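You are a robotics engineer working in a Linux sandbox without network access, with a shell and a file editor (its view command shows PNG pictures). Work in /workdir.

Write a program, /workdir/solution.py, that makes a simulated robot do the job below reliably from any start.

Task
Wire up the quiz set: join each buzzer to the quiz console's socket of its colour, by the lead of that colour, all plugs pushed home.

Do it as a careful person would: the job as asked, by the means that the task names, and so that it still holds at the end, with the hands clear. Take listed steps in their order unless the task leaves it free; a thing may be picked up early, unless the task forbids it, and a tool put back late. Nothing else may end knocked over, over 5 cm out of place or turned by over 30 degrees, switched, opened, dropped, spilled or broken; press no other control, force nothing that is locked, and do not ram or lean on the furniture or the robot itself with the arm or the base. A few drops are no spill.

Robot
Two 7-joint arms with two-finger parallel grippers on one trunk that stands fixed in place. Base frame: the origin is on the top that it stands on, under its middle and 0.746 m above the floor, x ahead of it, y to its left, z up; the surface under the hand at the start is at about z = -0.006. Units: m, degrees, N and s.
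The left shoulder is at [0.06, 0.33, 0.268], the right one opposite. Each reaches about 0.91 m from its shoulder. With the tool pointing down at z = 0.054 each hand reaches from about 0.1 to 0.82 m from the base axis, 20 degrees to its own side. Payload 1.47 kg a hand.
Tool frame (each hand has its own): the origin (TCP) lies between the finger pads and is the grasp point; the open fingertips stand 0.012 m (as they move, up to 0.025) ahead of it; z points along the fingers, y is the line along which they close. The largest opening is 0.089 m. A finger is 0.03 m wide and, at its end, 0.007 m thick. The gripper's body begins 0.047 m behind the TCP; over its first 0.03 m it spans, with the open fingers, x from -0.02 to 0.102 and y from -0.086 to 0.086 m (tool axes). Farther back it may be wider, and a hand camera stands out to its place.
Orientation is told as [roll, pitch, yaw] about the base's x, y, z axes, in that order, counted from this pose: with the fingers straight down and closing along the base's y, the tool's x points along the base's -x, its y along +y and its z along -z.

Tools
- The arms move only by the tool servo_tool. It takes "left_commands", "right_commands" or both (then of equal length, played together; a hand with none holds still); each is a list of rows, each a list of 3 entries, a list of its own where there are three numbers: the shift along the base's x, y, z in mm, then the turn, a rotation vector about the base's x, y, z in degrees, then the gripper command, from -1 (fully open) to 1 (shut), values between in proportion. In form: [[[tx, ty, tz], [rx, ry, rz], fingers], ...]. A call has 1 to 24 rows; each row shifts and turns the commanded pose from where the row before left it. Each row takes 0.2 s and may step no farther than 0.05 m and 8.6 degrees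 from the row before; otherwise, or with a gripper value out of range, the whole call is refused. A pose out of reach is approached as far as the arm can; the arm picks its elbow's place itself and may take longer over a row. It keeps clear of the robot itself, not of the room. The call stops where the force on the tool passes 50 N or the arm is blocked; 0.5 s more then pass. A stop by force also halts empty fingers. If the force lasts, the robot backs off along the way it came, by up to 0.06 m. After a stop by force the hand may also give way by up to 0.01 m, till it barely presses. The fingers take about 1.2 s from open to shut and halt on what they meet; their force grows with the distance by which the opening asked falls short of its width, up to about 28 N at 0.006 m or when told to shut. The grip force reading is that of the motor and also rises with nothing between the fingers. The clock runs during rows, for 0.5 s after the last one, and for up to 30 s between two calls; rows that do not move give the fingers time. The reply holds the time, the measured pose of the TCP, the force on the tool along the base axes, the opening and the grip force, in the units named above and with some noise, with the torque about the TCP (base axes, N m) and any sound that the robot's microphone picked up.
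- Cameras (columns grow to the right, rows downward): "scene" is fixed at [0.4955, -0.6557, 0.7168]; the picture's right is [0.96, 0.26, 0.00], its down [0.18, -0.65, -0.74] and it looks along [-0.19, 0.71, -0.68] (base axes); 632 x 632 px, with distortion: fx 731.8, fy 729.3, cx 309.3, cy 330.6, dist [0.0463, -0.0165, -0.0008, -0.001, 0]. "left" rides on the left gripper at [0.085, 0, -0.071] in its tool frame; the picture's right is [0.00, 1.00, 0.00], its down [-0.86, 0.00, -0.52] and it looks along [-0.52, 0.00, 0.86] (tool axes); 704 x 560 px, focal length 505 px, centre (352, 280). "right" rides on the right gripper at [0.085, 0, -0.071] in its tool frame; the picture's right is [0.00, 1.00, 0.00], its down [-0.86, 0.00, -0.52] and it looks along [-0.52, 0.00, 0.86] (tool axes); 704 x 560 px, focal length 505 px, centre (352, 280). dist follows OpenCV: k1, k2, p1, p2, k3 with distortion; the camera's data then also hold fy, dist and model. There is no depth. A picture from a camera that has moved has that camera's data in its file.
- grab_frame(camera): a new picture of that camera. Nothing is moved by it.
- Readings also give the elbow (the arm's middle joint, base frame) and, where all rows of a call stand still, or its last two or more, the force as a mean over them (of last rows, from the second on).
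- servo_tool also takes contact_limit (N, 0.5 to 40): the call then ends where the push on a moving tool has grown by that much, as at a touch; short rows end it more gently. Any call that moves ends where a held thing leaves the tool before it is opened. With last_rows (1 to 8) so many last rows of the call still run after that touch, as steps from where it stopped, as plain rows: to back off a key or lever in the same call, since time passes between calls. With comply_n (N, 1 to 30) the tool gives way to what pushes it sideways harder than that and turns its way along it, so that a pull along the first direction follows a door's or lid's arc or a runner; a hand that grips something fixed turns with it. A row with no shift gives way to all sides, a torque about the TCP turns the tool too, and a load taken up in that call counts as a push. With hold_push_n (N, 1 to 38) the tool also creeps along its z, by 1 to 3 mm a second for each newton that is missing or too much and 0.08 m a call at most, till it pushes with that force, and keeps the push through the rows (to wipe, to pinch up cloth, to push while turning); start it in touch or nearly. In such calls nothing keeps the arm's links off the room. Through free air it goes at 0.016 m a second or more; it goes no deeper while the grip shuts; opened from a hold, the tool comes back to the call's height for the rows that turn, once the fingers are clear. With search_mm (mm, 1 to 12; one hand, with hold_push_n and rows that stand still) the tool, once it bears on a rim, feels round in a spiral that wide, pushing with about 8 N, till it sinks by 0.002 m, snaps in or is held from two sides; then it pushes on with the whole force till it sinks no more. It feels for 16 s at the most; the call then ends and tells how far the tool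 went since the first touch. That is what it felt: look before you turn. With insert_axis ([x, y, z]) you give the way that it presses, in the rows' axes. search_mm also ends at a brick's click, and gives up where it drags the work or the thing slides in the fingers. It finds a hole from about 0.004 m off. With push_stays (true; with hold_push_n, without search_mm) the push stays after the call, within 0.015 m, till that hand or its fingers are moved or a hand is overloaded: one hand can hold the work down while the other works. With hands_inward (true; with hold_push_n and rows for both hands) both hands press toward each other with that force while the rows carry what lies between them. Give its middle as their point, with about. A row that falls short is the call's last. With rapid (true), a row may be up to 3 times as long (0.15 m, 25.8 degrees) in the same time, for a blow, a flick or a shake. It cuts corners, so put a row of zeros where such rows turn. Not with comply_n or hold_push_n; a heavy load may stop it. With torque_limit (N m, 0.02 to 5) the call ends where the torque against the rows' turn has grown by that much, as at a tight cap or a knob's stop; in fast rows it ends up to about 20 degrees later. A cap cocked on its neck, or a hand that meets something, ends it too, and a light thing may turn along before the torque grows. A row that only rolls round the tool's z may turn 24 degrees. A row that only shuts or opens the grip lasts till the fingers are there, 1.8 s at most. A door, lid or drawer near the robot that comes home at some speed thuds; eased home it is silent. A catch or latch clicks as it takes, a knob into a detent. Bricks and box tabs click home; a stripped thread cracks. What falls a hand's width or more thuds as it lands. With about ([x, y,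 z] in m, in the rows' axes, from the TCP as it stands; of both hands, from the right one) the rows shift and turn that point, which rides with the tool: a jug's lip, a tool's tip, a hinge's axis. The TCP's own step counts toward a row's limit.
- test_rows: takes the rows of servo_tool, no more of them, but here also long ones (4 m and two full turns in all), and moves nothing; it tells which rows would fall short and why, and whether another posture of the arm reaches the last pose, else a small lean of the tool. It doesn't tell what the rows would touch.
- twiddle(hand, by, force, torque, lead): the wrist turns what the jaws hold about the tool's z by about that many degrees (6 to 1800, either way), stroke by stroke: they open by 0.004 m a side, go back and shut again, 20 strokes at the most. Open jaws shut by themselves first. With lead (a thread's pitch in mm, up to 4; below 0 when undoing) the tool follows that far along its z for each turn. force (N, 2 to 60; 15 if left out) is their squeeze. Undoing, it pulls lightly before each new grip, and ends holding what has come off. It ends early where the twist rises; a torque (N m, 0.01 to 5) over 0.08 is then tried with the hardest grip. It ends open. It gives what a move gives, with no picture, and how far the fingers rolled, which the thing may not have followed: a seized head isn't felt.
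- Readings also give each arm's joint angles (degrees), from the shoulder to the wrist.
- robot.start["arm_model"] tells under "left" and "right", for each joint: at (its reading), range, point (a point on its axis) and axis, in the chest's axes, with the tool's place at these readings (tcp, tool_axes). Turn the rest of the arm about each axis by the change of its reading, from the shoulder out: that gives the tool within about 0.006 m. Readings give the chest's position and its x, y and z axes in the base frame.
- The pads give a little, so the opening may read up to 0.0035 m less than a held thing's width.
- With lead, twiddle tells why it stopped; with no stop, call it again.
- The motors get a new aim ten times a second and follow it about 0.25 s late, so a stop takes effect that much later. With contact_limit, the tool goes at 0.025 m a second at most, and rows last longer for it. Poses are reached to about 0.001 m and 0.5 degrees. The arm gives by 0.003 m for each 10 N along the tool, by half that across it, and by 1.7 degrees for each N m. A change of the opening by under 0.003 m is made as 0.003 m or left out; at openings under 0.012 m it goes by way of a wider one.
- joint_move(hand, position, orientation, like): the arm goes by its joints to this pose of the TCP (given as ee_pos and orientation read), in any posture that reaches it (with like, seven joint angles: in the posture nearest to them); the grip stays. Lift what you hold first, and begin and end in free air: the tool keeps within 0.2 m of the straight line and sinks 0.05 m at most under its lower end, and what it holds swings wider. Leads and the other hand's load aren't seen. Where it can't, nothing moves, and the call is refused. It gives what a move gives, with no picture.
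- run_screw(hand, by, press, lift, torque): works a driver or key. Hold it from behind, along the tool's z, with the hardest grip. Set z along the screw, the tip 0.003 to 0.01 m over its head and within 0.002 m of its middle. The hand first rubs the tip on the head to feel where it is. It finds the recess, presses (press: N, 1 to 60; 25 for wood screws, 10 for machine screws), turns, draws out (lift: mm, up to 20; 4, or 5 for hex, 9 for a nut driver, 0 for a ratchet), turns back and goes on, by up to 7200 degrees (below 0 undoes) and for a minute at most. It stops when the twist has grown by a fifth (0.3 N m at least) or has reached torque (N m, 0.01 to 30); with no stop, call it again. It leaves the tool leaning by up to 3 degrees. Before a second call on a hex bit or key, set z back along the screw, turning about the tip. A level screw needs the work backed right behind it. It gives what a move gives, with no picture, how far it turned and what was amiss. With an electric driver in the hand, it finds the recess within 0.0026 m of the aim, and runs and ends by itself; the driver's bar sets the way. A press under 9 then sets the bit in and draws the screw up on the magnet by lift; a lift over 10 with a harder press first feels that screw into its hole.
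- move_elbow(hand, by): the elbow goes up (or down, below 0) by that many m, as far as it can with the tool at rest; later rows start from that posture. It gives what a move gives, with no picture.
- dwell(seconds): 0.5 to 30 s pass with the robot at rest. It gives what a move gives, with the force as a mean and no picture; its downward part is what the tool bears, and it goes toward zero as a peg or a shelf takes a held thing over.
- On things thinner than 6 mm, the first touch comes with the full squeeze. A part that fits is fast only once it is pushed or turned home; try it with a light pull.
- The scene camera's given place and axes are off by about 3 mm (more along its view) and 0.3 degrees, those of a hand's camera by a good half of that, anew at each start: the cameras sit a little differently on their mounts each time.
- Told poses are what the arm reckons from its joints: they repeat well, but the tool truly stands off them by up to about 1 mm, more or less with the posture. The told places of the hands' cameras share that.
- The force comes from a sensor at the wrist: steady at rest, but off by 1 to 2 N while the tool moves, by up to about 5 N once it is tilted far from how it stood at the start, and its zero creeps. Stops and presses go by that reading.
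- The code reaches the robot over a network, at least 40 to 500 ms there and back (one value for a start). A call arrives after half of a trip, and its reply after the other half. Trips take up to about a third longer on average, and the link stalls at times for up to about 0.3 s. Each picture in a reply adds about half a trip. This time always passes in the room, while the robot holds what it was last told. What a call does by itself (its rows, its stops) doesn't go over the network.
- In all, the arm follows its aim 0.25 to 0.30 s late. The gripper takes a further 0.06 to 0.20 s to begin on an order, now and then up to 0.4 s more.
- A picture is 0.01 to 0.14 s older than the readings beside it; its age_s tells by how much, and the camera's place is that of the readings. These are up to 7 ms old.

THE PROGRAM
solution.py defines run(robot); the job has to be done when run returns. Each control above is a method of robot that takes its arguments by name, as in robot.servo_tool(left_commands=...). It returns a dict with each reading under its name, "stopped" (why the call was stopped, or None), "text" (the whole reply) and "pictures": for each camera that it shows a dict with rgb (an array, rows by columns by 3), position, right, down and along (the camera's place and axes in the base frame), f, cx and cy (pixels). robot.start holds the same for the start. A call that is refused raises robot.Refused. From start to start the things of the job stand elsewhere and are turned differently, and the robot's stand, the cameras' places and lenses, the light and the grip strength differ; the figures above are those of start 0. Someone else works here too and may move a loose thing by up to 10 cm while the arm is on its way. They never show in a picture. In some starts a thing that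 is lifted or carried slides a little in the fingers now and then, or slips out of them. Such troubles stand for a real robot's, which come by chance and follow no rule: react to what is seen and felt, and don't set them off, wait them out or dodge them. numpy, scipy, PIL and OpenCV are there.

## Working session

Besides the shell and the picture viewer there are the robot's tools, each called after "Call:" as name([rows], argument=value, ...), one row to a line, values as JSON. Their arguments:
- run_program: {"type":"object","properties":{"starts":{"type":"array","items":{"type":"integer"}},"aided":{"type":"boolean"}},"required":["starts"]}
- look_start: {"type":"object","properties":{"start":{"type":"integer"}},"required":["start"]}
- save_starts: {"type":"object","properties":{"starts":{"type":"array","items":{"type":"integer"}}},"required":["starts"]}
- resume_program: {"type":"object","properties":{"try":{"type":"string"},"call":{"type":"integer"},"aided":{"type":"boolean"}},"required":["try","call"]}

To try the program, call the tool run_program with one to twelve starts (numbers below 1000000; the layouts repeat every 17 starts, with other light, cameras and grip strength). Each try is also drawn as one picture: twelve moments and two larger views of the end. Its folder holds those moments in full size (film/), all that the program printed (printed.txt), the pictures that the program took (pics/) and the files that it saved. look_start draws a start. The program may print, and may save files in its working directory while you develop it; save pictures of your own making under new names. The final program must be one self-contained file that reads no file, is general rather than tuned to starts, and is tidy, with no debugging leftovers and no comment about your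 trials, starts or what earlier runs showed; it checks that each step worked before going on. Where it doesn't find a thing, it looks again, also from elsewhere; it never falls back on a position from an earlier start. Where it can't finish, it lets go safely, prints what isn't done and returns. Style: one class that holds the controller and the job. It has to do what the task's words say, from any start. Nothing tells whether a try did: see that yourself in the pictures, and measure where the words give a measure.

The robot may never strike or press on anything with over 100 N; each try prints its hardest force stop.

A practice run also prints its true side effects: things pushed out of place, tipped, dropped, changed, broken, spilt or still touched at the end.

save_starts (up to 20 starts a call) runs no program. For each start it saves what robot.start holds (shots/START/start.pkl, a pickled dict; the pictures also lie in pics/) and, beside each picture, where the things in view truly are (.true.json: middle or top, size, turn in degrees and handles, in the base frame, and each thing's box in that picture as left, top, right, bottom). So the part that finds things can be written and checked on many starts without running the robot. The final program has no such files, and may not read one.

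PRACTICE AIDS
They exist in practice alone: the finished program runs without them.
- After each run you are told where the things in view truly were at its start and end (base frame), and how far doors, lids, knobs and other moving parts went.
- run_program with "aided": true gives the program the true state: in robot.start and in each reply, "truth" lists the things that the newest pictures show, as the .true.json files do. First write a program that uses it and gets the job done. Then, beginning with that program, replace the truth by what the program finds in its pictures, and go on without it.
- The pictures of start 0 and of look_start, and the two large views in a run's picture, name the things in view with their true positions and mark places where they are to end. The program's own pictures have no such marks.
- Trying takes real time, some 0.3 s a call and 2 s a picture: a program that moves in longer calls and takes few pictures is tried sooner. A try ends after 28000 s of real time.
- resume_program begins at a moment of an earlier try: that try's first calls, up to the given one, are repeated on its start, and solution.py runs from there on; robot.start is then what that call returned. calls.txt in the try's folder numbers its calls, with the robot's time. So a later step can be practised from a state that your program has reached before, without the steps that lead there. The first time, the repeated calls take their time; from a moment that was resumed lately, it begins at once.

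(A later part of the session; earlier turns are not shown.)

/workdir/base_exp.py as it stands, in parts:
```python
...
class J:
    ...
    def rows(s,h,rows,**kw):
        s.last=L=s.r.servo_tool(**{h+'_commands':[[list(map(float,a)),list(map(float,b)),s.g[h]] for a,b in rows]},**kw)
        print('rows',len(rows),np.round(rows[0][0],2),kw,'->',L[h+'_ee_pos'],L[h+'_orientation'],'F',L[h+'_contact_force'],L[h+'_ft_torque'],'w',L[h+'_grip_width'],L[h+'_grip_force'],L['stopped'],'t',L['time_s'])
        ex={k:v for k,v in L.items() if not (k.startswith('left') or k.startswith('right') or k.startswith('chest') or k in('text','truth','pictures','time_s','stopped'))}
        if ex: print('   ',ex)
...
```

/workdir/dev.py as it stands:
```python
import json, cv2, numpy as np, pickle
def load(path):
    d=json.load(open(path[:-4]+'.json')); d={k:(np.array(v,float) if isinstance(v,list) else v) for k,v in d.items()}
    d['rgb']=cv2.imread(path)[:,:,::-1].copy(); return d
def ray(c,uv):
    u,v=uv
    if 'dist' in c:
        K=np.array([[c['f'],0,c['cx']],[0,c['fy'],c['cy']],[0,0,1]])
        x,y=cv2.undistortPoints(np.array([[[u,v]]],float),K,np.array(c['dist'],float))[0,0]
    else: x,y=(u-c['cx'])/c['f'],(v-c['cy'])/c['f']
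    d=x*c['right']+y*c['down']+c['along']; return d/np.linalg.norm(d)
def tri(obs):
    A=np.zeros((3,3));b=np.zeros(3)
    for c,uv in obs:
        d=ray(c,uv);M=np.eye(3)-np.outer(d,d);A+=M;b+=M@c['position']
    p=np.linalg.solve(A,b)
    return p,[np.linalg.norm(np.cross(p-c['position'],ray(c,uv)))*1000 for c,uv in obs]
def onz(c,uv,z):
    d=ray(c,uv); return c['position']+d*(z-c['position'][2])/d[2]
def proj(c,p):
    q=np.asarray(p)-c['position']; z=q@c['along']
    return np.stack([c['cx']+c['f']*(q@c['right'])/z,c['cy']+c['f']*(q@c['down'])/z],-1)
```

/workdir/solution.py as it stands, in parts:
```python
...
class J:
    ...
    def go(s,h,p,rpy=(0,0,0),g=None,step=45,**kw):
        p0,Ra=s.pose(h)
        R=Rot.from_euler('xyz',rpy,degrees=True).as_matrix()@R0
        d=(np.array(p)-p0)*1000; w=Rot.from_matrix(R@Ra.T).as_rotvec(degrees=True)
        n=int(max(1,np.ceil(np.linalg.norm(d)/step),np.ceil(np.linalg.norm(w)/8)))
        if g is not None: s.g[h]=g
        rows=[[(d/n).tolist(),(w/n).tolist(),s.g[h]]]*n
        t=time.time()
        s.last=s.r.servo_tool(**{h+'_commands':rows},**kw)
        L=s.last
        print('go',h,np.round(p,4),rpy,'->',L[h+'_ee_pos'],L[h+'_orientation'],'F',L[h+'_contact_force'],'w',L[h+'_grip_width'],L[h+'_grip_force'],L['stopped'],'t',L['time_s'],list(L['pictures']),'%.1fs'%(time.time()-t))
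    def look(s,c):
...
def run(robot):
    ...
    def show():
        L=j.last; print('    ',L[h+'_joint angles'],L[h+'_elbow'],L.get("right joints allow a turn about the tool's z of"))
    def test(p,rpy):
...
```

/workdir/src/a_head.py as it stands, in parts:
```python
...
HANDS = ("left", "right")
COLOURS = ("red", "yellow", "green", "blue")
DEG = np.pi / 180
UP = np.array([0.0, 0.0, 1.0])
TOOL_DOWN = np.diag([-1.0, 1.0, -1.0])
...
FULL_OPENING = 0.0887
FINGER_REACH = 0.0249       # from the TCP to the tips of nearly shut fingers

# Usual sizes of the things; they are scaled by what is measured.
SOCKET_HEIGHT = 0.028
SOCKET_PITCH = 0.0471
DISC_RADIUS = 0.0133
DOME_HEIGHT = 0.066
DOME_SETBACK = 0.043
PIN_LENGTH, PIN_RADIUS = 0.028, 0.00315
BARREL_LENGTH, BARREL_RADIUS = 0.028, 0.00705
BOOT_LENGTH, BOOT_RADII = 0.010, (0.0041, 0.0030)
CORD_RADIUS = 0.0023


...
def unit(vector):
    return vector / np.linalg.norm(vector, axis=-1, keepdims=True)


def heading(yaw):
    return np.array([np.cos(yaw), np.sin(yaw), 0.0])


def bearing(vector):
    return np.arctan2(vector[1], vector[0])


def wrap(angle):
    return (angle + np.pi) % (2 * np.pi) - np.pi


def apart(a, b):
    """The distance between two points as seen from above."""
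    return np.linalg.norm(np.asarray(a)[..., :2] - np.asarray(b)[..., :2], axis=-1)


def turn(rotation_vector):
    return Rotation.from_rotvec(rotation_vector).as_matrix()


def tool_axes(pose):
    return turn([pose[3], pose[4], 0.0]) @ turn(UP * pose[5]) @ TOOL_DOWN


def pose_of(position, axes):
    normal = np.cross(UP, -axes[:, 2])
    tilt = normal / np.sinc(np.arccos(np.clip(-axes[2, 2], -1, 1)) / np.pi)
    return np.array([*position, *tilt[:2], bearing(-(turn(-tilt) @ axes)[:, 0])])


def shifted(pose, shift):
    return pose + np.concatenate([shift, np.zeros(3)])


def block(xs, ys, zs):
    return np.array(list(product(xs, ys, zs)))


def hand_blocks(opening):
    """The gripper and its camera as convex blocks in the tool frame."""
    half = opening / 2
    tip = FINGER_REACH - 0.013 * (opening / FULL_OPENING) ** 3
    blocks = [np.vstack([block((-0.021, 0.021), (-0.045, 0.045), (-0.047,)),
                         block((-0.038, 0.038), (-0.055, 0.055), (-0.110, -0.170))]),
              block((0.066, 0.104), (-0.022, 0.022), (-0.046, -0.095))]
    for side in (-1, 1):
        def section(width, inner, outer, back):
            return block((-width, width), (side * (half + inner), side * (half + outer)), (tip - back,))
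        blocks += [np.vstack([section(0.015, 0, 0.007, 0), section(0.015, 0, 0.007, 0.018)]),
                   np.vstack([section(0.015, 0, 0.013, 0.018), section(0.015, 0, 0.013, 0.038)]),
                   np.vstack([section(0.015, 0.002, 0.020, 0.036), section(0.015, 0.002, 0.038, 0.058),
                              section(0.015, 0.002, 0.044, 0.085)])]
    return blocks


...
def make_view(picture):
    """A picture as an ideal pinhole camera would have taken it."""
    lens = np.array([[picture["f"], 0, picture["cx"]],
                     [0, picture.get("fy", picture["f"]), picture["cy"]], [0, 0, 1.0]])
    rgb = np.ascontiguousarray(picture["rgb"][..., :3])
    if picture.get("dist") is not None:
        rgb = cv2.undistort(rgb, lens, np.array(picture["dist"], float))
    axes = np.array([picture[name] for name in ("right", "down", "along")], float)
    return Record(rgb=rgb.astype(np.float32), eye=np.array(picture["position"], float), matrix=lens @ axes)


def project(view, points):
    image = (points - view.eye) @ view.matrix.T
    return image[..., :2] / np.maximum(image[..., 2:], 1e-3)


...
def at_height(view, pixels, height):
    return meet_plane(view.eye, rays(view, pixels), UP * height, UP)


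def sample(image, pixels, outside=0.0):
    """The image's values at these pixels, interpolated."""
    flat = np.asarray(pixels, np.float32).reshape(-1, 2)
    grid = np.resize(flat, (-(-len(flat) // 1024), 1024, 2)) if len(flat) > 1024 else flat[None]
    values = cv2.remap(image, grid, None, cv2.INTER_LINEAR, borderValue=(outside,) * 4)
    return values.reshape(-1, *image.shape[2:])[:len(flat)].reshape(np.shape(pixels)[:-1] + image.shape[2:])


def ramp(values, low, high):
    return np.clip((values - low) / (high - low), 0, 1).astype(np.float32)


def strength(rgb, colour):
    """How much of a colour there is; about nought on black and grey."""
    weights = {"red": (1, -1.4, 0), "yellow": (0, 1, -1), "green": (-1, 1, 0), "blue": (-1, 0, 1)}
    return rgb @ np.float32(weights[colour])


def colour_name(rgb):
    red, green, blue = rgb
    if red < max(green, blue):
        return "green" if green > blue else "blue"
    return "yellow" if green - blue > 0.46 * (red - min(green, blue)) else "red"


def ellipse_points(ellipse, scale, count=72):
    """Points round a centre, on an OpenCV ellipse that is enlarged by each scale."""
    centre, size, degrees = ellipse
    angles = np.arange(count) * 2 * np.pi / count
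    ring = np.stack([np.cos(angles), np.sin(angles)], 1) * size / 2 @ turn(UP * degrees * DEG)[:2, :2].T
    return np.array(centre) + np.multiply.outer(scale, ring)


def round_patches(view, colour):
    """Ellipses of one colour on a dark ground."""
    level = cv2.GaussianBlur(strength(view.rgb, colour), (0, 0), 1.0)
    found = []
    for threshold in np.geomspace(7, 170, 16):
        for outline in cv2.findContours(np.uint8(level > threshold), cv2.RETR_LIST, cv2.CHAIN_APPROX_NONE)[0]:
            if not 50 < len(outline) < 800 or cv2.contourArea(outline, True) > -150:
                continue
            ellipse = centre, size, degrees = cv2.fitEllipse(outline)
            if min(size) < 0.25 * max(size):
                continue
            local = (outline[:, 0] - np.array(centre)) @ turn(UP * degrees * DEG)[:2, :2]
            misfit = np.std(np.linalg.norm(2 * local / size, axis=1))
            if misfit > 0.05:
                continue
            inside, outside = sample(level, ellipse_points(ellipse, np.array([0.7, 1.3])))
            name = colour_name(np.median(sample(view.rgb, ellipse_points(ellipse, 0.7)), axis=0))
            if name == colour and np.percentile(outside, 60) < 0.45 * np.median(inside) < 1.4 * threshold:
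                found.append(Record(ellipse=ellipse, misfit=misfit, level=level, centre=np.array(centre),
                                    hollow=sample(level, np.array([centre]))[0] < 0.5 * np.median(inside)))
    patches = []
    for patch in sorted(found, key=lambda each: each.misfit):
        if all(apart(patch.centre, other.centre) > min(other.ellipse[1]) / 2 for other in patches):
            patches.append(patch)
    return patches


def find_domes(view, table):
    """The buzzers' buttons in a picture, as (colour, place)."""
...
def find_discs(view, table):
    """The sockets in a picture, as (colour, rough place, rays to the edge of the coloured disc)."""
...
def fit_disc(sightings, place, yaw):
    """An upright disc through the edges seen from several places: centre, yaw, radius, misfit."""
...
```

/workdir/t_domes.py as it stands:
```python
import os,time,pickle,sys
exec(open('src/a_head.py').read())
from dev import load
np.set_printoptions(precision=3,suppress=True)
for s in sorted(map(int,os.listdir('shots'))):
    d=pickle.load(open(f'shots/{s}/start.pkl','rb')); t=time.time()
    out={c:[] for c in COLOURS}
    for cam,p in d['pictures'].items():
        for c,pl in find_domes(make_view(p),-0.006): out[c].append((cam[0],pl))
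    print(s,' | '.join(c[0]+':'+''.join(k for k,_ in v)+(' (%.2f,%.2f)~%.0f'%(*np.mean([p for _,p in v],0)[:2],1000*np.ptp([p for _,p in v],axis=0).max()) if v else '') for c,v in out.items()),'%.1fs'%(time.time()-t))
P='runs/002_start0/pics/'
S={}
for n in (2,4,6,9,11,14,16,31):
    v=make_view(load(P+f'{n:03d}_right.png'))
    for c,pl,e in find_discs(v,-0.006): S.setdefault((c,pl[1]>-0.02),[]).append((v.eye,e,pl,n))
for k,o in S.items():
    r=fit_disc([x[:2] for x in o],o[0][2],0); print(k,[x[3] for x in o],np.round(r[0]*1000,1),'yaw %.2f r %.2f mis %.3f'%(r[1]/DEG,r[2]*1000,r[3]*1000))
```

View /workdir/view/a.png

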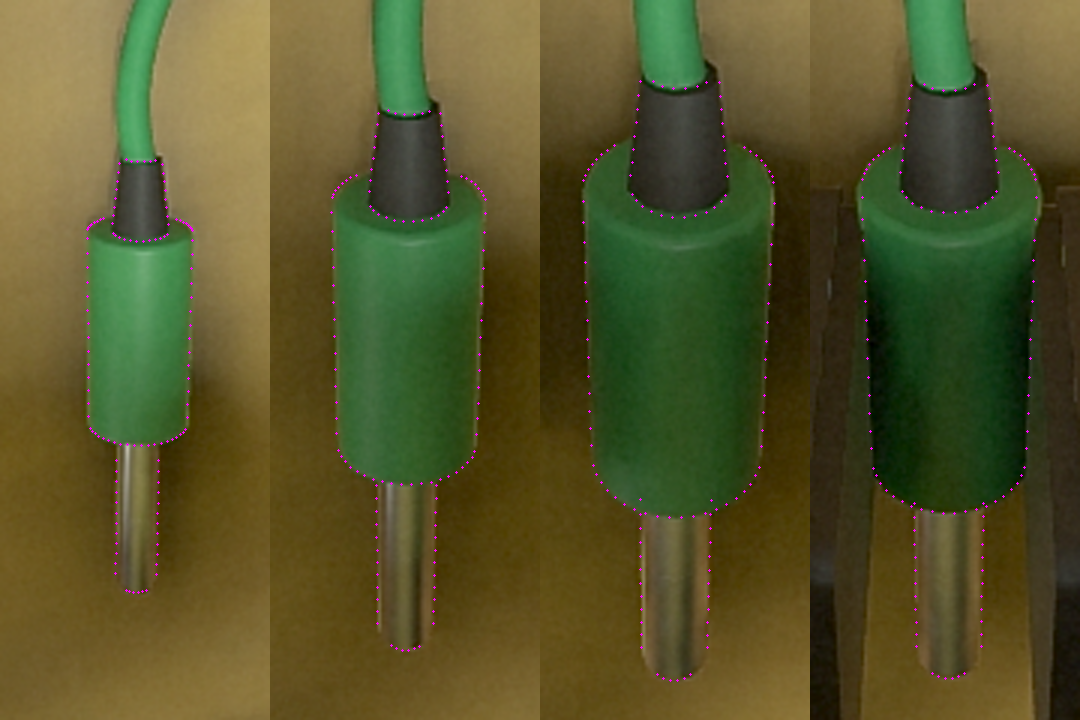

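```bash
cd /workdir
python3 - <<'EOF'
from dev import *
np.set_printoptions(precision=3,suppress=True)
c=load('shots/0/pics/000_left.png'); print([onz(c,p,-0.006) for p in ((645,440),(700,310),(200,432))])
c=load('shots/4/pics/000_scene.png'); print([onz(c,p,-0.006) for p in ((10,268),(190,200),(560,390))])
c=load('shots/9/pics/000_scene.png'); print([onz(c,p,-0.006) for p in ((390,194),(240,207),(630,500),(630,568))])
c=load('shots/6/pics/000_left.png'); print([onz(c,p,-0.006) for p in ((560,420),(690,20))])
for i in (0,17,1,18,35,6,23,40,11,28,45):
    t=json.load(open(f'shots/{i}/pics/000_scene.true.json'))
    print(i,' '.join(f"{x['name'][0]}({x['centre'][0]:.2f},{x['centre'][1]:.2f};{x['yaw']+90:.0f})" for x in t['things'] if 'plug' in x['name']), set(x['size'][2] for x in t['things'] if 'plug' in x['name']),t['things'][1]['foot_top_z'])
EOF
```

```text
[array([ 0.83 ,  0.791, -0.006]), array([ 0.642,  0.789, -0.006]), array([ 0.817,  0.262, -0.006])]
[array([ 0.007,  0.573, -0.006]), array([ 0.498,  0.527, -0.006]), array([ 0.63 , -0.546, -0.006])]
[array([ 0.804,  0.593, -0.006]), array([ 0.375,  0.617, -0.006]), array([ 0.774, -0.677, -0.006]), array([ 0.693, -0.806, -0.006])]
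[array([ 0.781,  0.318, -0.006]), array([ 0.433,  0.324, -0.006])]
0 y(0.39,0.34;17) y(0.35,0.41;-3) r(0.46,0.20;1) r(0.48,0.22;-2) b(0.35,0.10;14) b(0.32,0.05;22) g(0.41,-0.12;-21) g(0.31,-0.12;-30) {0.066} [-0.006, 0.008]
17 y(0.39,0.34;17) y(0.35,0.41;-3) r(0.46,0.20;1) r(0.48,0.22;-2) b(0.35,0.10;14) b(0.32,0.05;22) g(0.41,-0.12;-21) g(0.31,-0.12;-30) {0.066} [-0.006, 0.008]
1 y(0.67,0.12;-84) y(0.76,0.04;-82) r(0.45,-0.01;-68) r(0.51,0.02;-66) b(0.38,0.02;-65) b(0.33,-0.02;-60) g(0.18,0.04;231) g(0.14,0.03;268) {0.066} [-0.007, 0.008]
18 y(0.67,0.12;-84) y(0.76,0.04;-82) r(0.45,-0.01;-68) r(0.51,0.02;-66) b(0.38,0.02;-65) b(0.33,-0.02;-60) g(0.18,0.04;231) g(0.14,0.03;268) {0.066} [-0.007, 0.008]
35 y(0.67,0.12;-84) y(0.76,0.04;-82) r(0.45,-0.01;-68) r(0.51,0.02;-66) b(0.38,0.02;-65) b(0.33,-0.02;-60) g(0.18,0.04;231) g(0.14,0.03;268) {0.066} [-0.007, 0.008]
6 y(0.81,-0.19;-50) y(0.86,-0.11;-70) r(0.59,-0.12;265) r(0.66,-0.12;266) b(0.52,-0.06;243) b(0.46,-0.13;264) g(0.23,-0.03;-85) g(0.13,0.01;251) {0.067} [-0.006, 0.01]
23 y(0.81,-0.19;-50) y(0.86,-0.11;-70) r(0.59,-0.12;265) r(0.66,-0.12;266) b(0.52,-0.06;243) b(0.46,-0.13;264) g(0.23,-0.03;-85) g(0.13,0.01;251) {0.067} [-0.006, 0.01]
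40 y(0.81,-0.19;-50) y(0.86,-0.11;-70) r(0.59,-0.12;265) r(0.66,-0.12;266) b(0.52,-0.06;243) b(0.46,-0.13;264) g(0.23,-0.03;-85) g(0.13,0.01;251) {0.067} [-0.006, 0.01]
11 y(0.40,0.30;-4) y(0.30,0.41;-21) r(0.31,0.16;-13) r(0.34,0.16;-28) b(0.31,-0.01;36) b(0.27,-0.07;63) g(0.44,-0.27;-18) g(0.35,-0.31;-5) {0.066} [-0.008, 0.007]
28 y(0.40,0.30;-4) y(0.30,0.41;-21) r(0.31,0.16;-13) r(0.34,0.16;-28) b(0.31,-0.01;36) b(0.27,-0.07;63) g(0.44,-0.27;-18) g(0.35,-0.31;-5) {0.066} [-0.008, 0.007]
45 y(0.40,0.30;-4) y(0.30,0.41;-21) r(0.31,0.16;-13) r(0.34,0.16;-28) b(0.31,-0.01;36) b(0.27,-0.07;63) g(0.44,-0.27;-18) g(0.35,-0.31;-5) {0.066} [-0.008, 0.007]
```

```bash
cd /workdir
python3 - <<'EOF'
s=open('src/a_head.py').read()
s=s.replace('''PIN_LENGTH, PIN_RADIUS = 0.028, 0.00315
BARREL_LENGTH, BARREL_RADIUS = 0.028, 0.00705
BOOT_LENGTH, BOOT_RADII = 0.010, (0.0041, 0.0030)
CORD_RADIUS = 0.0023
''','''PIN_LENGTH, PIN_RADIUS = 0.0277, 0.00305
BARREL_LENGTH, BARREL_RADIUS = 0.028, 0.00705
BOOT_LENGTH, BOOT_RADII = 0.010, (0.00365, 0.0028)
CORD_RADIUS = 0.0023
''')
s=s.replace('''            if name == colour and np.percentile(outside, 60) < 0.45 * np.median(inside) < 1.4 * threshold:
                found.append(Record(ellipse=ellipse, misfit=misfit, level=level, centre=np.array(centre),
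                                    hollow=sample(level, np.array([centre]))[0] < 0.5 * np.median(inside)))
''','''            if name == colour and np.percentile(outside, 60) < 0.45 * np.median(inside) < 1.4 * threshold:
                middle = np.median(sample(view.rgb, ellipse_points(ellipse, 0.08)), axis=0)
                found.append(Record(ellipse=ellipse, misfit=misfit, level=level, centre=np.array(centre),
                                    hollow=strength(middle, colour) < 0.5 * np.median(inside)
                                    and middle.max() < tint.max()))
''').replace('''            name = colour_name(np.median(sample(view.rgb, ellipse_points(ellipse, 0.7)), axis=0))
            if name == colour and''','''            tint = np.median(sample(view.rgb, ellipse_points(ellipse, 0.7)), axis=0)
            if colour_name(tint) == colour and''')
s=s.replace('''def hand_blocks(opening):''','''def placed(points, origin, yaw):
    """Points that are given along, across and above a heading, in the base frame."""
    return origin + np.asarray(points) @ turn(UP * yaw).T


def distance_to_line(points, corners):
    """How far each point lies from a chain of straight pieces, as seen from above."""
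    starts, steps = corners[:-1, :2], np.diff(corners[:, :2], axis=0)
    offsets = points[:, None, :2] - starts
    shares = np.clip((offsets * steps).sum(axis=2) / (steps ** 2).sum(axis=1), 0, 1)
    return np.linalg.norm(offsets - shares[..., None] * steps, axis=2).min(axis=1)


def hand_blocks(opening):''')
s=s.replace('''    blocks = [np.vstack([block((-0.021, 0.021), (-0.045, 0.045), (-0.047,)),
                         block((-0.038, 0.038), (-0.055, 0.055), (-0.110, -0.170))]),
              block((0.066, 0.104), (-0.022, 0.022), (-0.046, -0.095))]
    for side in (-1, 1):
        def section(width, inner, outer, back):
            return block((-width, width), (side * (half + inner), side * (half + outer)), (tip - back,))
        blocks += [np.vstack([section(0.015, 0, 0.007, 0), section(0.015, 0, 0.007, 0.018)]),
                   np.vstack([section(0.015, 0, 0.013, 0.018), section(0.015, 0, 0.013, 0.038)]),
                   np.vstack([section(0.015, 0.002, 0.020, 0.036), section(0.015, 0.002, 0.038, 0.058),
                              section(0.015, 0.002, 0.044, 0.085)])]
    return blocks
''','''    sections = [[((-0.021, 0.021), (-0.045, 0.045), -0.047), ((-0.038, 0.038), (-0.055, 0.055), -0.120)],
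                [((0.066, 0.104), (-0.022, 0.022), -0.046), ((0.066, 0.104), (-0.022, 0.022), -0.095)]]
    for side, (lower, upper) in product((-1, 1), FINGER_PROFILE):
        sections.append([((-0.015, 0.015), (side * half, side * (half + thickness)), tip - back)
                         for back, thickness in (lower, upper)])
    return np.array([np.vstack([block(xs, ys, (z,)) for xs, ys, z in pair]) for pair in sections])


def hand_points(opening):
    """Points all over the gripper, in the tool frame."""
    shares = np.array([(1 - share, share) for share in np.linspace(0, 1, 5)])
    weights = np.einsum("ai,bj,ck->abcijk", shares, shares, shares).reshape(-1, 8)
    return (weights @ hand_blocks(opening)).reshape(-1, 3)
''')
s=s.replace('''
# Usual sizes''','''FINGER_PROFILE = (((0.0, 0.007), (0.018, 0.007)), ((0.018, 0.013), (0.038, 0.013)),      # (from the tip,
                  ((0.036, 0.020), (0.058, 0.038)), ((0.058, 0.038), (0.085, 0.044)))    # thickness)

# Usual sizes''')
open('src/a_head.py','w').write(s)
EOF
cat > src/b_plugs.py <<'EOF'


def covered(view, blocks, margin=2):
    """The pixels that show any of these convex blocks."""
    mask = np.zeros(view.rgb.shape[:2], np.uint8)
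    for corners in blocks:
        if ((corners - view.eye) @ view.matrix[2]).min() > 0.01:
            cv2.fillConvexPoly(mask, cv2.convexHull(np.int32(np.round(project(view, corners)))), 1)
    return cv2.dilate(mask, np.ones((2 * margin + 1,) * 2, np.uint8)) > 0


def table_colour(log_rgb, bare, span):
    """What the table would look like at each pixel with nothing on it; span is 1 cm in pixels."""
    size = log_rgb.shape[1::-1]
    small = (size[0] // 4, size[1] // 4)
    weight = cv2.resize(np.float32(bare), small, interpolation=cv2.INTER_AREA)[..., None]
    total = cv2.resize(log_rgb * bare[..., None], small, interpolation=cv2.INTER_AREA)
    filled = np.median(log_rgb[::8, ::8].reshape(-1, 3), axis=0)
    for blur in (2 * span, span / 3, 0.3):
        filled = ((cv2.GaussianBlur(total, (0, 0), blur) + 0.02 * filled)
                  / (cv2.GaussianBlur(weight, (0, 0), blur)[..., None] + 0.02))
    ground = cv2.medianBlur(np.uint8(np.clip(70 * (filled - 2), 0, 255)), 2 * int(0.7 * span) + 1)
    return cv2.resize(np.float32(ground) / 70 + 2, size, interpolation=cv2.INTER_LINEAR)


def colour_maps(view, hidden, span):
    """For each pixel, how surely it shows each colour, or black, rather than the table."""
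    log_rgb = np.log(cv2.GaussianBlur(view.rgb, (0, 0), 0.7) + 8)
    red, green, blue = np.moveaxis(log_rgb, 2, 0)
    maps = {"green": ramp(green - np.maximum(red, blue), 0.02, 0.18),
            "blue": ramp(blue - np.maximum(red, green), 0.02, 0.18)}
    for _ in range(2):
        taken = cv2.dilate(sum(maps.values()), np.ones((3, 3), np.uint8)) > 0.3
        redder, greener, bluer = np.moveaxis(log_rgb - table_colour(log_rgb, ~(hidden | taken), span), 2, 0)
        maps["red"] = ramp(redder - greener, 0.12, 0.30) * ramp(redder, -0.6, -0.3)
        maps["yellow"] = (ramp(greener + 0.6 * (greener - bluer), 0.28, 0.55) * ramp(greener - bluer, -0.08, 0.08)
                          * ramp(greener, -0.3, -0.05) * ramp(red - green, 0.0, 0.1) * (1 - maps["red"]))
    maps["black"] = ramp(-redder, 0.3, 0.65) * (1 - np.maximum(maps["green"], maps["blue"]))
    return maps


def plug_marks(view, colour, fronts, yaws, scale):
    """How far the picture shows a level plug at each place: in all, and its barrel and boot alone."""
    def mean(name, along, across, above):
        x, y, z = block(along, across, (above,)).T * (scale / 1000)
        cos, sin = np.cos(yaws)[..., None], np.sin(yaws)[..., None]
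        offsets = np.stack([x * cos - y * sin, x * sin + y * cos, z + 0 * cos], axis=-1)
        return sample(view.maps[name], project(view, fronts[..., None, :] + offsets)).mean(axis=-1)

    barrel = mean(colour, (-25.5, -21, -16, -11, -6, -2), (-4.8, 0, 4.8), 3.5)
    boot = mean("black", (-36.5, -34.5, -32.5, -30.5), (-1.2, 1.2), 2.5)
    total = (barrel + 0.6 * boot + 0.2 * mean(colour, (-44, -41), (-1, 1), 1)
             - 0.4 * mean(colour, (6, 9, 12), (-4.5, 4.5), 2) - 0.3 * mean(colour, (-22, -14, -6), (-10, 10), 0)
             - 0.3 * mean("black", (-37, -33), (-7, 7), 0) - 0.3 * mean(colour, (-37, -35), (-5.5, 5.5), 0))
    return total, barrel, boot


def find_plugs(view, colour, table, scale):
    """The plugs of a colour that lie on the table, the surest first."""
    stride = max(1, round(0.22 * view.span))
    thick = cv2.blur(view.maps[colour] * ~view.hidden, (round(0.9 * view.span),) * 2)[::stride, ::stride]
    seeds = np.argwhere(thick > 0.62)[:, ::-1] * stride
    if not len(seeds):
        return []
    seeds = at_height(view, seeds[::len(seeds) // 1500 + 1], table + BARREL_RADIUS * scale)
    yaws = np.arange(36) * 10 * DEG
    fronts = seeds[:, None] + np.array([heading(yaw) for yaw in yaws]) * BARREL_LENGTH * scale / 2
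    totals = plug_marks(view, colour, fronts, yaws, scale)[0]
    plugs = []
    while totals.max() > 0.75 and len(plugs) < 4:
        seed, way = np.unravel_index(totals.argmax(), totals.shape)
        shifts = block(np.linspace(-0.003, 0.003, 7), np.linspace(-0.002, 0.002, 7), (0,))
        near_yaws = yaws[way] + np.linspace(-10, 10, 9) * DEG
        near = (placed(shifts, seeds[seed], yaws[way])[:, None]
                + np.array([heading(yaw) for yaw in near_yaws]) * BARREL_LENGTH * scale / 2)
        total, barrel, boot = plug_marks(view, colour, near, near_yaws, scale)
        weights = np.exp(40 * (total - total.max()))
        weights /= weights.sum()
        plug = Record(colour=colour, front=np.einsum("ij,ijk->k", weights, near), yaw=(weights * near_yaws).sum(),
                      sureness=total.max(), view=view)
        axis = placed([(0, 0, 0), (-BARREL_LENGTH * scale, 0, 0)], plug.front, plug.yaw)
        totals[distance_to_line(seeds, axis) < 0.009] = 0
        totals[seed] = 0
        if total.max() > 1.0 and (weights * barrel).sum() > 0.55 and (weights * boot).sum() > 0.2:
            plugs.append(plug)
    return plugs


def plug_outline():
    """Points on a plug's edges, a pair for each: along the axis, radius, angle from the side that faces the eye."""
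    back, edges = -BARREL_LENGTH, []

    def add(name, along, radius, degrees):
        line = np.stack(np.broadcast_arrays(along, radius, np.multiply(degrees, DEG)), axis=1)
        edges.extend((name, point, point + 0.01 * step) for point, step in zip(line, np.gradient(line, axis=0)))

    for side in (-1, 1):
        add("flank", np.linspace(back + 0.002, -0.002, 12), BARREL_RADIUS, side * 87)
        add("pin", np.linspace(0.008, PIN_LENGTH - 0.002, 7), PIN_RADIUS, side * 88)
        add("boot", np.linspace(back - 0.001, back - 0.009, 8), np.linspace(*BOOT_RADII, 8), side * 89)
        add("back", back + 0.0003, BARREL_RADIUS - 0.0001, side * np.linspace(88, 135, 9))
    add("front", -0.0002, BARREL_RADIUS - 0.0001, np.linspace(-65, 65, 18))
    add("boot", back, BOOT_RADII[0], np.linspace(-75, 75, 12))
    add("boot", back - BOOT_LENGTH, CORD_RADIUS, np.linspace(-50, 50, 6))
    add("tip", PIN_LENGTH, 0.7 * PIN_RADIUS, np.linspace(-45, 45, 8))
    return np.array([edge[0] for edge in edges]), np.array([edge[1:] for edge in edges])


OUTLINE_PARTS, OUTLINE = plug_outline()


def outline_pixels(view, fronts, axes, scale, outline):
    """Where a plug's edges show in the picture, for each of several poses."""
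    to_eye = view.eye - fronts
    facing = unit(to_eye - (to_eye * axes).sum(axis=-1, keepdims=True) * axes)
    along, radius, angle = np.moveaxis(outline, -1, 0)
    local = scale * np.stack([along, radius * np.cos(angle), radius * np.sin(angle)], axis=-1)
    frames = np.stack([axes, facing, np.cross(axes, facing)], axis=1)
    return project(view, fronts[:, None, None] + local @ frames[:, None])


def edge_match(view, scale, blur, without=()):
    """A function that tells how well plugs in given poses lie on the picture's edges."""
    outline = OUTLINE[~np.isin(OUTLINE_PARTS, without)]
    image = cv2.GaussianBlur(np.sqrt(view.rgb), (0, 0), blur)
    slopes = [cv2.Sobel(image, cv2.CV_32F, *order, ksize=1) * blur for order in ((1, 0), (0, 1))]

    def match(fronts, axes):
        pixels = outline_pixels(view, fronts, axes, scale, outline)
        run = unit(pixels[:, :, 1] - pixels[:, :, 0])
        across = (sample(slopes[0], pixels[:, :, 0]) * run[..., 1:] - sample(slopes[1], pixels[:, :, 0]) * run[..., :1])
        return np.sqrt(np.linalg.norm(across, axis=-1)).mean(axis=-1)
    return match


def climb(score, start, steps, rounds=5):
    """The best of ever finer grids round a start; score takes rows of parameters."""
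    best = np.array(start, float)
    grid = np.array(list(product((0, -1, 1, -2, 2), repeat=len(best)))) * steps
    for level in range(rounds):
        trials = best + grid * 0.6 ** level
        scores = score(trials)
        best = trials[scores.argmax()]
    return best, scores.max()


def sharpen_plug(plug, scale):
    """Sets a lying plug's place and heading onto its edges in the picture."""
    match = edge_match(plug.view, scale, 1.2, without=("back", "tip"))

    def score(rows):
        axes = np.stack([np.cos(rows[:, 2]), np.sin(rows[:, 2]), 0 * rows[:, 2]], axis=1)
        return match(np.insert(rows[:, :2], 2, plug.front[2], axis=1) + 0.014 * axes, axes)

    middle = plug.front - 0.014 * heading(plug.yaw)
    (x, y, plug.yaw), _ = climb(score, [*middle[:2], plug.yaw], [0.0005, 0.0005, 1.5 * DEG])
    plug.front = np.array([x, y, plug.front[2]]) + 0.014 * heading(plug.yaw)


def trace_cord(plug, scale):
    """Points 5 mm apart along the cord, from the plug's boot on, as far as it is plain to see."""
    view = plug.view
    level = cv2.GaussianBlur(view.maps[plug.colour] * ~view.hidden, (0, 0), 0.12 * view.span)
    points = [plug.front - (BARREL_LENGTH + BOOT_LENGTH) * scale * heading(plug.yaw)]
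    yaw, floor = plug.yaw + np.pi, plug.front[2] - (BARREL_RADIUS - CORD_RADIUS) * scale
    kinks, bends = block(np.linspace(-20, 20, 11) * DEG, np.linspace(-12, 12, 7) * DEG, (0,)).T[:2]
    for _ in range(40):
        yaws = yaw + kinks[:, None] + bends[:, None] * np.arange(4)
        arcs = points[-1] + 0.005 * np.cumsum(np.stack([np.cos(yaws), np.sin(yaws), 0 * yaws], axis=-1), axis=1)
        arcs[..., 2] = max(floor, points[-1][2] - 0.0007)
        scores = sample(level, project(view, arcs)) @ [0.35, 0.25, 0.2, 0.2] - 0.1 * (abs(kinks) + abs(bends))
        if scores.max() < 0.3:
            break
        points.append(arcs[scores.argmax(), 0])
        yaw = yaws[scores.argmax(), 0]
    return np.array(points)
EOF
cat > t_plugs0.py <<'EOF'
import os,time,pickle,sys,json
exec(open('src/a_head.py').read()+open('src/b_plugs.py').read())
err=[];miss=0;tot=0;fp=0;ims=[]
for s in sorted(map(int,os.listdir('shots'))):
    d=pickle.load(open(f'shots/{s}/start.pkl','rb'))
    T=[t for t in json.load(open(f'shots/{s}/pics/000_scene.true.json'))['things'] if 'plug' in t['name']]
    sc=T[0]['size'][2]/0.066; table=np.median([t['centre'][2] for t in T])-0.007*sc
    for h in HANDS:
        t0=time.time()
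        v=make_view(d['pictures'][h]); R=Rotation.from_euler('xyz',d[h+'_orientation'],degrees=True).as_matrix()@TOOL_DOWN
        v.span=5.05/0.45
        v.hidden=covered(v,hand_blocks(0.0887)[2:]@R.T+d[h+'_ee_pos'])|(cv2.dilate(cv2.morphologyEx(np.uint8(v.rgb[...,0]<0.55*np.median(v.rgb[:200,:,0])),cv2.MORPH_OPEN,np.ones((15,15))),np.ones((5,5)))>0)
        v.maps=colour_maps(v,v.hidden,v.span)
        P=[p for c in COLOURS for p in find_plugs(v,c,table,sc)]
        used=set()
        for t in T:
            yaw=(t['yaw']+90)*DEG; f=np.array(t['centre'])+0.005*heading(yaw); uv=project(v,placed([(0.02,0,0),(-0.045,0,0)],f,yaw))
            if uv.min()<5 or uv[:,0].max()>699 or uv[:,1].max()>360: continue
            tot+=1
            m=[i for i,p in enumerate(P) if p.colour==t['name'].split()[0] and apart(p.front,f)<0.008 and abs(wrap(p.yaw-yaw))<.4]
            if not m: miss+=1; print('miss',s,h,t['name'],uv[0].round()); continue
            p=P[m[0]]; e0=[*((p.front-f)@turn(UP*yaw))[:2]*1000,wrap(p.yaw-yaw)/DEG]; sharpen_plug(p,sc)
            err.append([*e0,*((p.front-f)@turn(UP*yaw))[:2]*1000,wrap(p.yaw-yaw)/DEG,p.sureness])
        if s in (33,6) :
            o=np.zeros_like(v.rgb)
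            for c,k in dict(red=(0,0,255),yellow=(0,255,255),green=(0,255,0),blue=(255,0,0),black=(90,90,90)).items(): o+=v.maps[c][...,None]*np.float32(k)
            o[v.hidden]*=0.4; o=np.uint8(np.clip(o,0,255))
            for p in P:
                for q in project(v,trace_cord(p,sc)): cv2.circle(o,tuple(map(int,q)),1,(255,255,255),-1)
                a,b=project(v,placed([(0.028,0,0),(-0.028,0,0)],p.front,p.yaw)).astype(int); cv2.arrowedLine(o,tuple(map(int,b)),tuple(map(int,a)),(255,0,255),1)
            ims.append(o)
err=np.array(err); np.set_printoptions(precision=2,suppress=True)
print(tot,miss,'mean',err.mean(0),'\nstd',err.std(0),'\nmax',abs(err).max(0),np.percentile(err[:,-1],[0,2,10,50]),time.time()-t0)
cv2.imwrite('view/a.png',cv2.resize(np.vstack([np.hstack(ims[:2]),np.hstack(ims[2:])]),None,fx=.75,fy=.75,interpolation=cv2.INTER_AREA))
EOF
python3 t_plugs0.py
```

```text
miss 0 right green plug [265. 177.]
miss 1 left blue plug [42. 84.]
miss 2 right green plug [140. 115.]
miss 3 right green plug [224. 180.]
miss 3 right green plug [ 88. 145.]
miss 7 right green plug [110. 190.]
miss 8 right green plug [ 47. 126.]
miss 9 right green plug [211.  83.]
miss 11 right green plug [123. 194.]
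miss 12 right green plug [200. 206.]
miss 12 right green plug [116. 200.]
miss 13 right green plug [112. 151.]
miss 15 right green plug [229. 160.]
miss 16 right green plug [115. 120.]
miss 17 right green plug [272. 172.]
miss 20 right green plug [236. 178.]
miss 20 right green plug [105. 143.]
miss 25 right green plug [255. 227.]
miss 25 right green plug [ 74. 194.]
miss 27 right green plug [274. 174.]
miss 27 right green plug [121. 117.]
miss 28 right green plug [103. 219.]
miss 29 right green plug [216. 217.]
miss 29 right green plug [131. 211.]
miss 30 right green plug [125. 144.]
miss 33 right green plug [126. 175.]
miss 33 right green plug [ 15. 167.]
miss 35 left blue plug [ 29. 107.]
miss 40 left blue plug [ 16. 209.]
miss 40 right red plug [473. 347.]
miss 45 right green plug [172. 207.]
miss 45 right green plug [112. 111.]
188 32 mean [-0.04 -1.04  0.25 -0.28 -1.07 -0.18  1.77] 
std [1.84 1.83 1.67 1.86 1.7  1.09 0.08] 
max [4.11 6.79 6.41 4.34 6.93 3.33 1.8 ] [1.33 1.52 1.71 1.8 ] 0.0982675552368164
```

View /workdir/view/a.png

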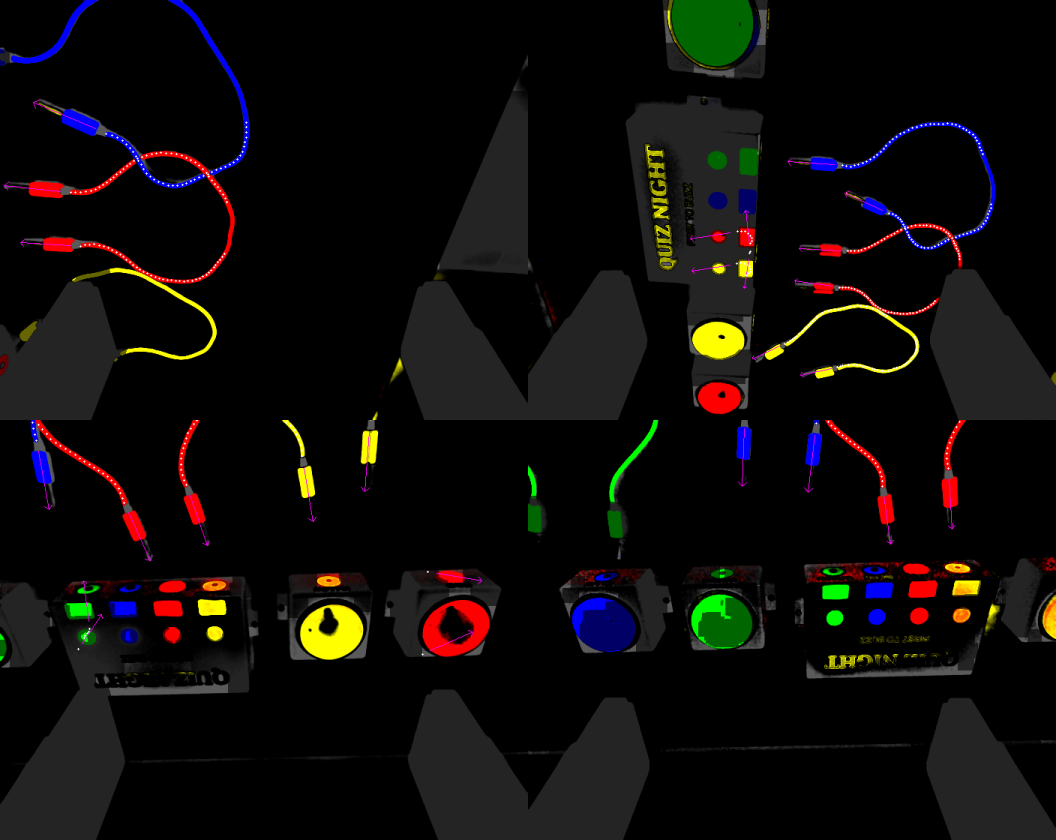

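```bash
cd /workdir; cat >> src/b_plugs.py <<'EOF'


def clutter(plug, others, scale, middle, yaw, opening):
    """How many mm² of other things lie where the fingers would come down and close."""
    across = opening / 2 + FINGER_PROFILE[0][0][1] + 0.002
    points = placed(block(np.arange(-0.017, 0.0171, 0.001), np.arange(-across, across, 0.001), (0,)),
                    [*middle[:2], plug.front[2] - 0.003], yaw)
    taken = sample(plug.view.things, project(plug.view, points)) > 0.5
    own = (distance_to_line(points, plug_line(plug, scale, 0.002, -BARREL_LENGTH + 0.002)) < BARREL_RADIUS * scale + 0.002)
    own |= distance_to_line(points, np.vstack([plug.front + PIN_LENGTH * heading(plug.yaw), plug.cord])) < 0.0048
    taken &= ~own
    for other in others:
        if other is not plug and apart(other.front, middle) < 0.08:
            taken |= distance_to_line(points, plug_line(other, scale, PIN_LENGTH, -0.037)) < PIN_RADIUS * scale
    return int(taken.sum())


def plug_line(plug, scale, *along):
    return plug.front + scale * np.outer(along, heading(plug.yaw))
EOF
cat > src/c_job.py <<'EOF'


# ---------------------------------------------------------------- the job

class QuizWiring:
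    """Drives both arms and does the job."""

    def __init__(self, robot):
        self.robot = robot
        self.state = robot.start
        arms = robot.start["arm_model"]
        chest = np.array(robot.start["chest position"])
        self.shoulder = {hand: chest + arms[hand]["point"][0] for hand in HANDS}
        self.wrist_sense = {hand: np.sign(arms[hand]["axis"][6][2]) for hand in HANDS}
        self.opening = dict.fromkeys(HANDS, FULL_OPENING)
        self.table = -0.006                 # until it has been seen, then touched
        self.table_touched = False
        self.seen_table = {}                # its height as each hand's camera has it
        self.box_scale = self.plug_scale = 1.0
        self.row = None                     # a point under the sockets, and the way into them
        self.domes, self.sockets, self.plugs = {}, {}, []
        self.setbacks = {}

    # ------------------------------------------------------------ the arms

    def pose(self, hand):
        """The measured pose, with the yaw wound as the wrist is."""
        lean = Rotation.from_euler("xyz", self.state[hand + "_orientation"], degrees=True).as_matrix()
        pose = pose_of(self.state[hand + "_ee_pos"], lean @ TOOL_DOWN)
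        wound = np.pi + self.wrist_sense[hand] * self.state[hand + "_joint angles"][6] * DEG
        pose[5] += 2 * np.pi * round((wound - self.winding(hand, pose)) / (2 * np.pi))
        return pose

    def flange(self, hand, pose):
        """From the shoulder to where the last joint's axis passes the wrist."""
        return pose[:3] - 0.247 * tool_axes(pose)[:, 2] - self.shoulder[hand]

    def winding(self, hand, pose):
        """The yaw against the arm's own direction; the last joint's travel is from nought to a full turn."""
        return pose[5] - bearing(self.flange(hand, pose))

    def strain(self, hand, pose):
        """How far the elbow must swing to make up for the last joint; infinite if out of reach."""
        axes, flange = tool_axes(pose), self.flange(hand, pose)
        stretch = np.linalg.norm(flange - 0.076 * unit(flange - (flange @ axes[:, 2]) * axes[:, 2]))
        camera = pose[:3] + axes @ CAMERA_PLACE
        if (stretch > 0.640 or apart(pose, self.shoulder[hand]) < 0.215 or apart(camera, self.shoulder[hand]) < 0.15
                or apart(pose, np.zeros(2)) < 0.125 or apart(camera, np.zeros(2)) < 0.11):
            return np.inf
        beyond = max(0.0, abs(self.winding(hand, pose) - np.pi) - 170 * DEG)
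        return beyond if beyond <= np.interp(stretch, [0.42, 0.52, 0.62], [38, 28, 3]) * DEG else np.inf

    def windings(self, hand, pose):
        """The pose with each winding of the wrist that reaches it, and the cost of that."""
        now = self.winding(hand, self.pose(hand))
        for turns in (-1, 0, 1, 2):
            wound = np.array([*pose[:5], wrap(pose[5]) + 2 * np.pi * turns])
            if abs(self.winding(hand, wound) - np.pi) < 215 * DEG and np.isfinite(strain := self.strain(hand, wound)):
                yield wound, strain + 0.03 * abs(self.winding(hand, wound) - now)

    def send(self, hand, steps, **options):
        """Plays rows of (shift, turn); tells whether they ran to their end."""
        fingers = float(np.clip(1 - 2 * self.opening[hand] / FULL_OPENING, -1, 1))
        rows = [[(1000 * step[:3]).tolist(), (step[3:] / DEG).tolist(), fingers] for step in steps]
        for first in range(0, len(rows), 24):
            self.state = self.robot.servo_tool(**{hand + "_commands": rows[first:first + 24]}, **options)
            if self.state["stopped"]:
                return False
        return True

    def path(self, hand, start, goal, pace):
        """Rows along a line that bends round the arm's own column and the mast."""
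        count = max(1, int(np.linalg.norm(goal[:3] - start[:3]) / pace))
        ends = self.winding(hand, start), self.winding(hand, goal)
        while True:
            poses = np.linspace(start, goal, count + 1)
            for pose, winding in zip(poses[1:-1], np.linspace(*ends, count + 1)[1:-1]):
                for centre, room in ((self.shoulder[hand][:2], 0.25), (np.zeros(2), 0.16)):
                    room = min(room, apart(start, centre), apart(goal, centre))
                    pose[:2] = centre + (pose[:2] - centre) * max(1.0, room / apart(pose, centre))
                pose[5] += winding - self.winding(hand, pose)
            axes = Rotation.from_matrix([tool_axes(pose) for pose in poses])
            steps = np.hstack([np.diff(poses[:, :3], axis=0), (axes[1:] * axes[:-1].inv()).as_rotvec()])
            if np.linalg.norm(steps[:, :3], axis=1).max() <= pace and np.linalg.norm(steps[:, 3:], axis=1).max() < 8.4 * DEG:
                return list(steps)
            count += 1

    def move(self, hand, *goals, pace=0.045, rest=0, **options):
        """Goes through the poses in turn; tells whether it got to the last one."""
        steps, start = [], self.pose(hand)
        for goal in goals:
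            steps += [np.zeros(6)] * bool(steps) + self.path(hand, start, goal, pace)
            start = goal
        finished = self.send(hand, steps + [np.zeros(6)] * rest, **options)
        miss = self.pose(hand) - goals[-1]
        return finished and np.linalg.norm(miss[:3]) < 0.005 and np.linalg.norm(miss[3:]) < 3 * DEG

    def settle(self, hand, goal):
        """A short move that is made once more if it ends off the mark."""
        arrived = self.move(hand, goal, pace=0.01, rest=1)
        if arrived and np.linalg.norm(self.pose(hand)[:3] - goal[:3]) > 0.0008:
            arrived = self.move(hand, goal, pace=0.01, rest=1)
        return arrived

    def travel(self, hand, goal, pace=0.045):
        """Goes up, across above the boxes and down."""
        start, height = self.pose(hand), self.table + TRAVEL_HEIGHT
        rise, fall = max(0.0, height - start[2]), max(0.0, height - goal[2])
        stops = [shifted(start, UP * rise)] * (rise > 0.006) + [shifted(goal, UP * fall)] * (fall > 0.006)
        return self.move(hand, *stops, goal, pace=pace, rest=1)

    def set_fingers(self, hand, opening):
        self.opening[hand] = opening
        self.send(hand, [np.zeros(6)])
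        return self.state[hand + "_grip_width"]

    def tuck_elbow(self, hand):
        """Brings an elbow that has swung out back over its arm."""
        pose = self.pose(hand)
        elbow = np.array(self.state[hand + "_elbow"]) - self.shoulder[hand]
        aside = elbow @ heading(bearing(self.flange(hand, pose)) + np.pi / 2)
        if abs(aside) > 0.07 and self.strain(hand, pose) == 0:
            self.state = self.robot.move_elbow(hand=hand, by=0.2)

    def make_room(self, hand, *places):
        """Takes the other arm away from where this one is about to go."""
        other = HANDS[1 - HANDS.index(hand)]

        def arm(side, place):
            return np.linspace(self.shoulder[side][:2], place[:2], 9)[3:]

        mine = np.vstack([arm(hand, place) for place in (*places, self.pose(hand))])

        def gap(place):
            return min(0.36, apart(arm(other, place)[:, None], mine).min())

        now = self.pose(other)
        if gap(now) > 0.3:
            return
        spots = placed(block(np.linspace(-0.35, 0.0, 6), np.linspace(-0.48, 0.48, 17), (0,)), self.row.origin, self.row.yaw)
        spots = [spot for spot in spots if 0.36 < apart(spot, self.shoulder[other]) < 0.62 and spot[0] > 0.25]
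        spot = max(spots, key=lambda each: gap(each) - 0.05 * apart(each, now))
        if gap(spot) > gap(now) + 0.02:
            winding = np.clip(self.winding(other, now), 40 * DEG, 320 * DEG)
            self.travel(other, np.array([*spot[:2], self.table + 0.24, 0, 0, winding + bearing(spot - self.shoulder[other])]))
            self.tuck_elbow(other)

    # ------------------------------------------------------------ looking

    def picture(self, camera):
        view = make_view(self.robot.grab_frame(camera=camera)["pictures"][camera])
        view.hand = camera
        return view

    def viewpoints(self, hand, targets, yaw, distance, slant):
        """Poses that aim the camera at each target, turned from this yaw no more than need be, and their cost."""
        best = np.inf, None
        for swing, lean in product(np.array([0, -12, 12, -25, 25, -40, 40, -55, 55]) * DEG, (slant, max(slant, 40 * DEG))):
            tilt = heading(yaw + swing + np.pi / 2) * (CAMERA_SLANT - lean)
            axes = tool_axes([0, 0, 0, *tilt[:2], yaw + swing])
            offset = distance * (UP * np.cos(lean) - heading(yaw + swing) * np.sin(lean)) - axes @ CAMERA_PLACE
            poses = [np.array([*(target + offset), *tilt[:2], yaw + swing]) for target in targets]
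            for first, cost in self.windings(hand, poses[0]):
                wound = [np.array([*pose[:5], first[5]]) for pose in poses]
                cost += 2 * sum(self.strain(hand, pose) for pose in wound) + 0.5 * abs(swing) + lean - slant
                cost += 1.5 * abs(np.linalg.norm(self.flange(hand, first)) - 0.45)
                if cost < best[0]:
                    best = cost, wound
        return best

    def look_at(self, targets, yaw, distance, slant, hands=HANDS):
        """A picture of each target, taken by the hand that gets there best."""
        (_, poses), hand = min(((self.viewpoints(hand, targets, yaw, distance, slant), hand) for hand in hands),
                               key=lambda each: each[0][0])
        views = []
        for pose in poses or ():
            self.make_room(hand, pose)
            self.opening[hand] = FULL_OPENING
            self.travel(hand, pose)
            self.tuck_elbow(hand)
            views.append(self.picture(hand))
        return views

    def note_domes(self, views):
        for view in views:
            for colour, place in find_domes(view, self.table):
                self.domes.setdefault(colour, []).append(place)
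        if len(self.domes) > 1:
            places = np.array([self.dome(colour) for colour in self.domes])
            centre = places.mean(axis=0)
            way = np.cross(np.linalg.svd(places - centre)[2][0], UP)
            way *= np.sign(way @ centre)
            self.row = Record(origin=(centre - DOME_SETBACK * way) * [1, 1, 0], yaw=bearing(way))

    def dome(self, colour):
        places = np.array(self.domes[colour])
        return places[apart(places[:, None], places).sum(axis=1).argmin()]

    def along_row(self, point):
        return (point - self.row.origin) @ heading(self.row.yaw + np.pi / 2)

    def row_point(self, along, ahead, height):
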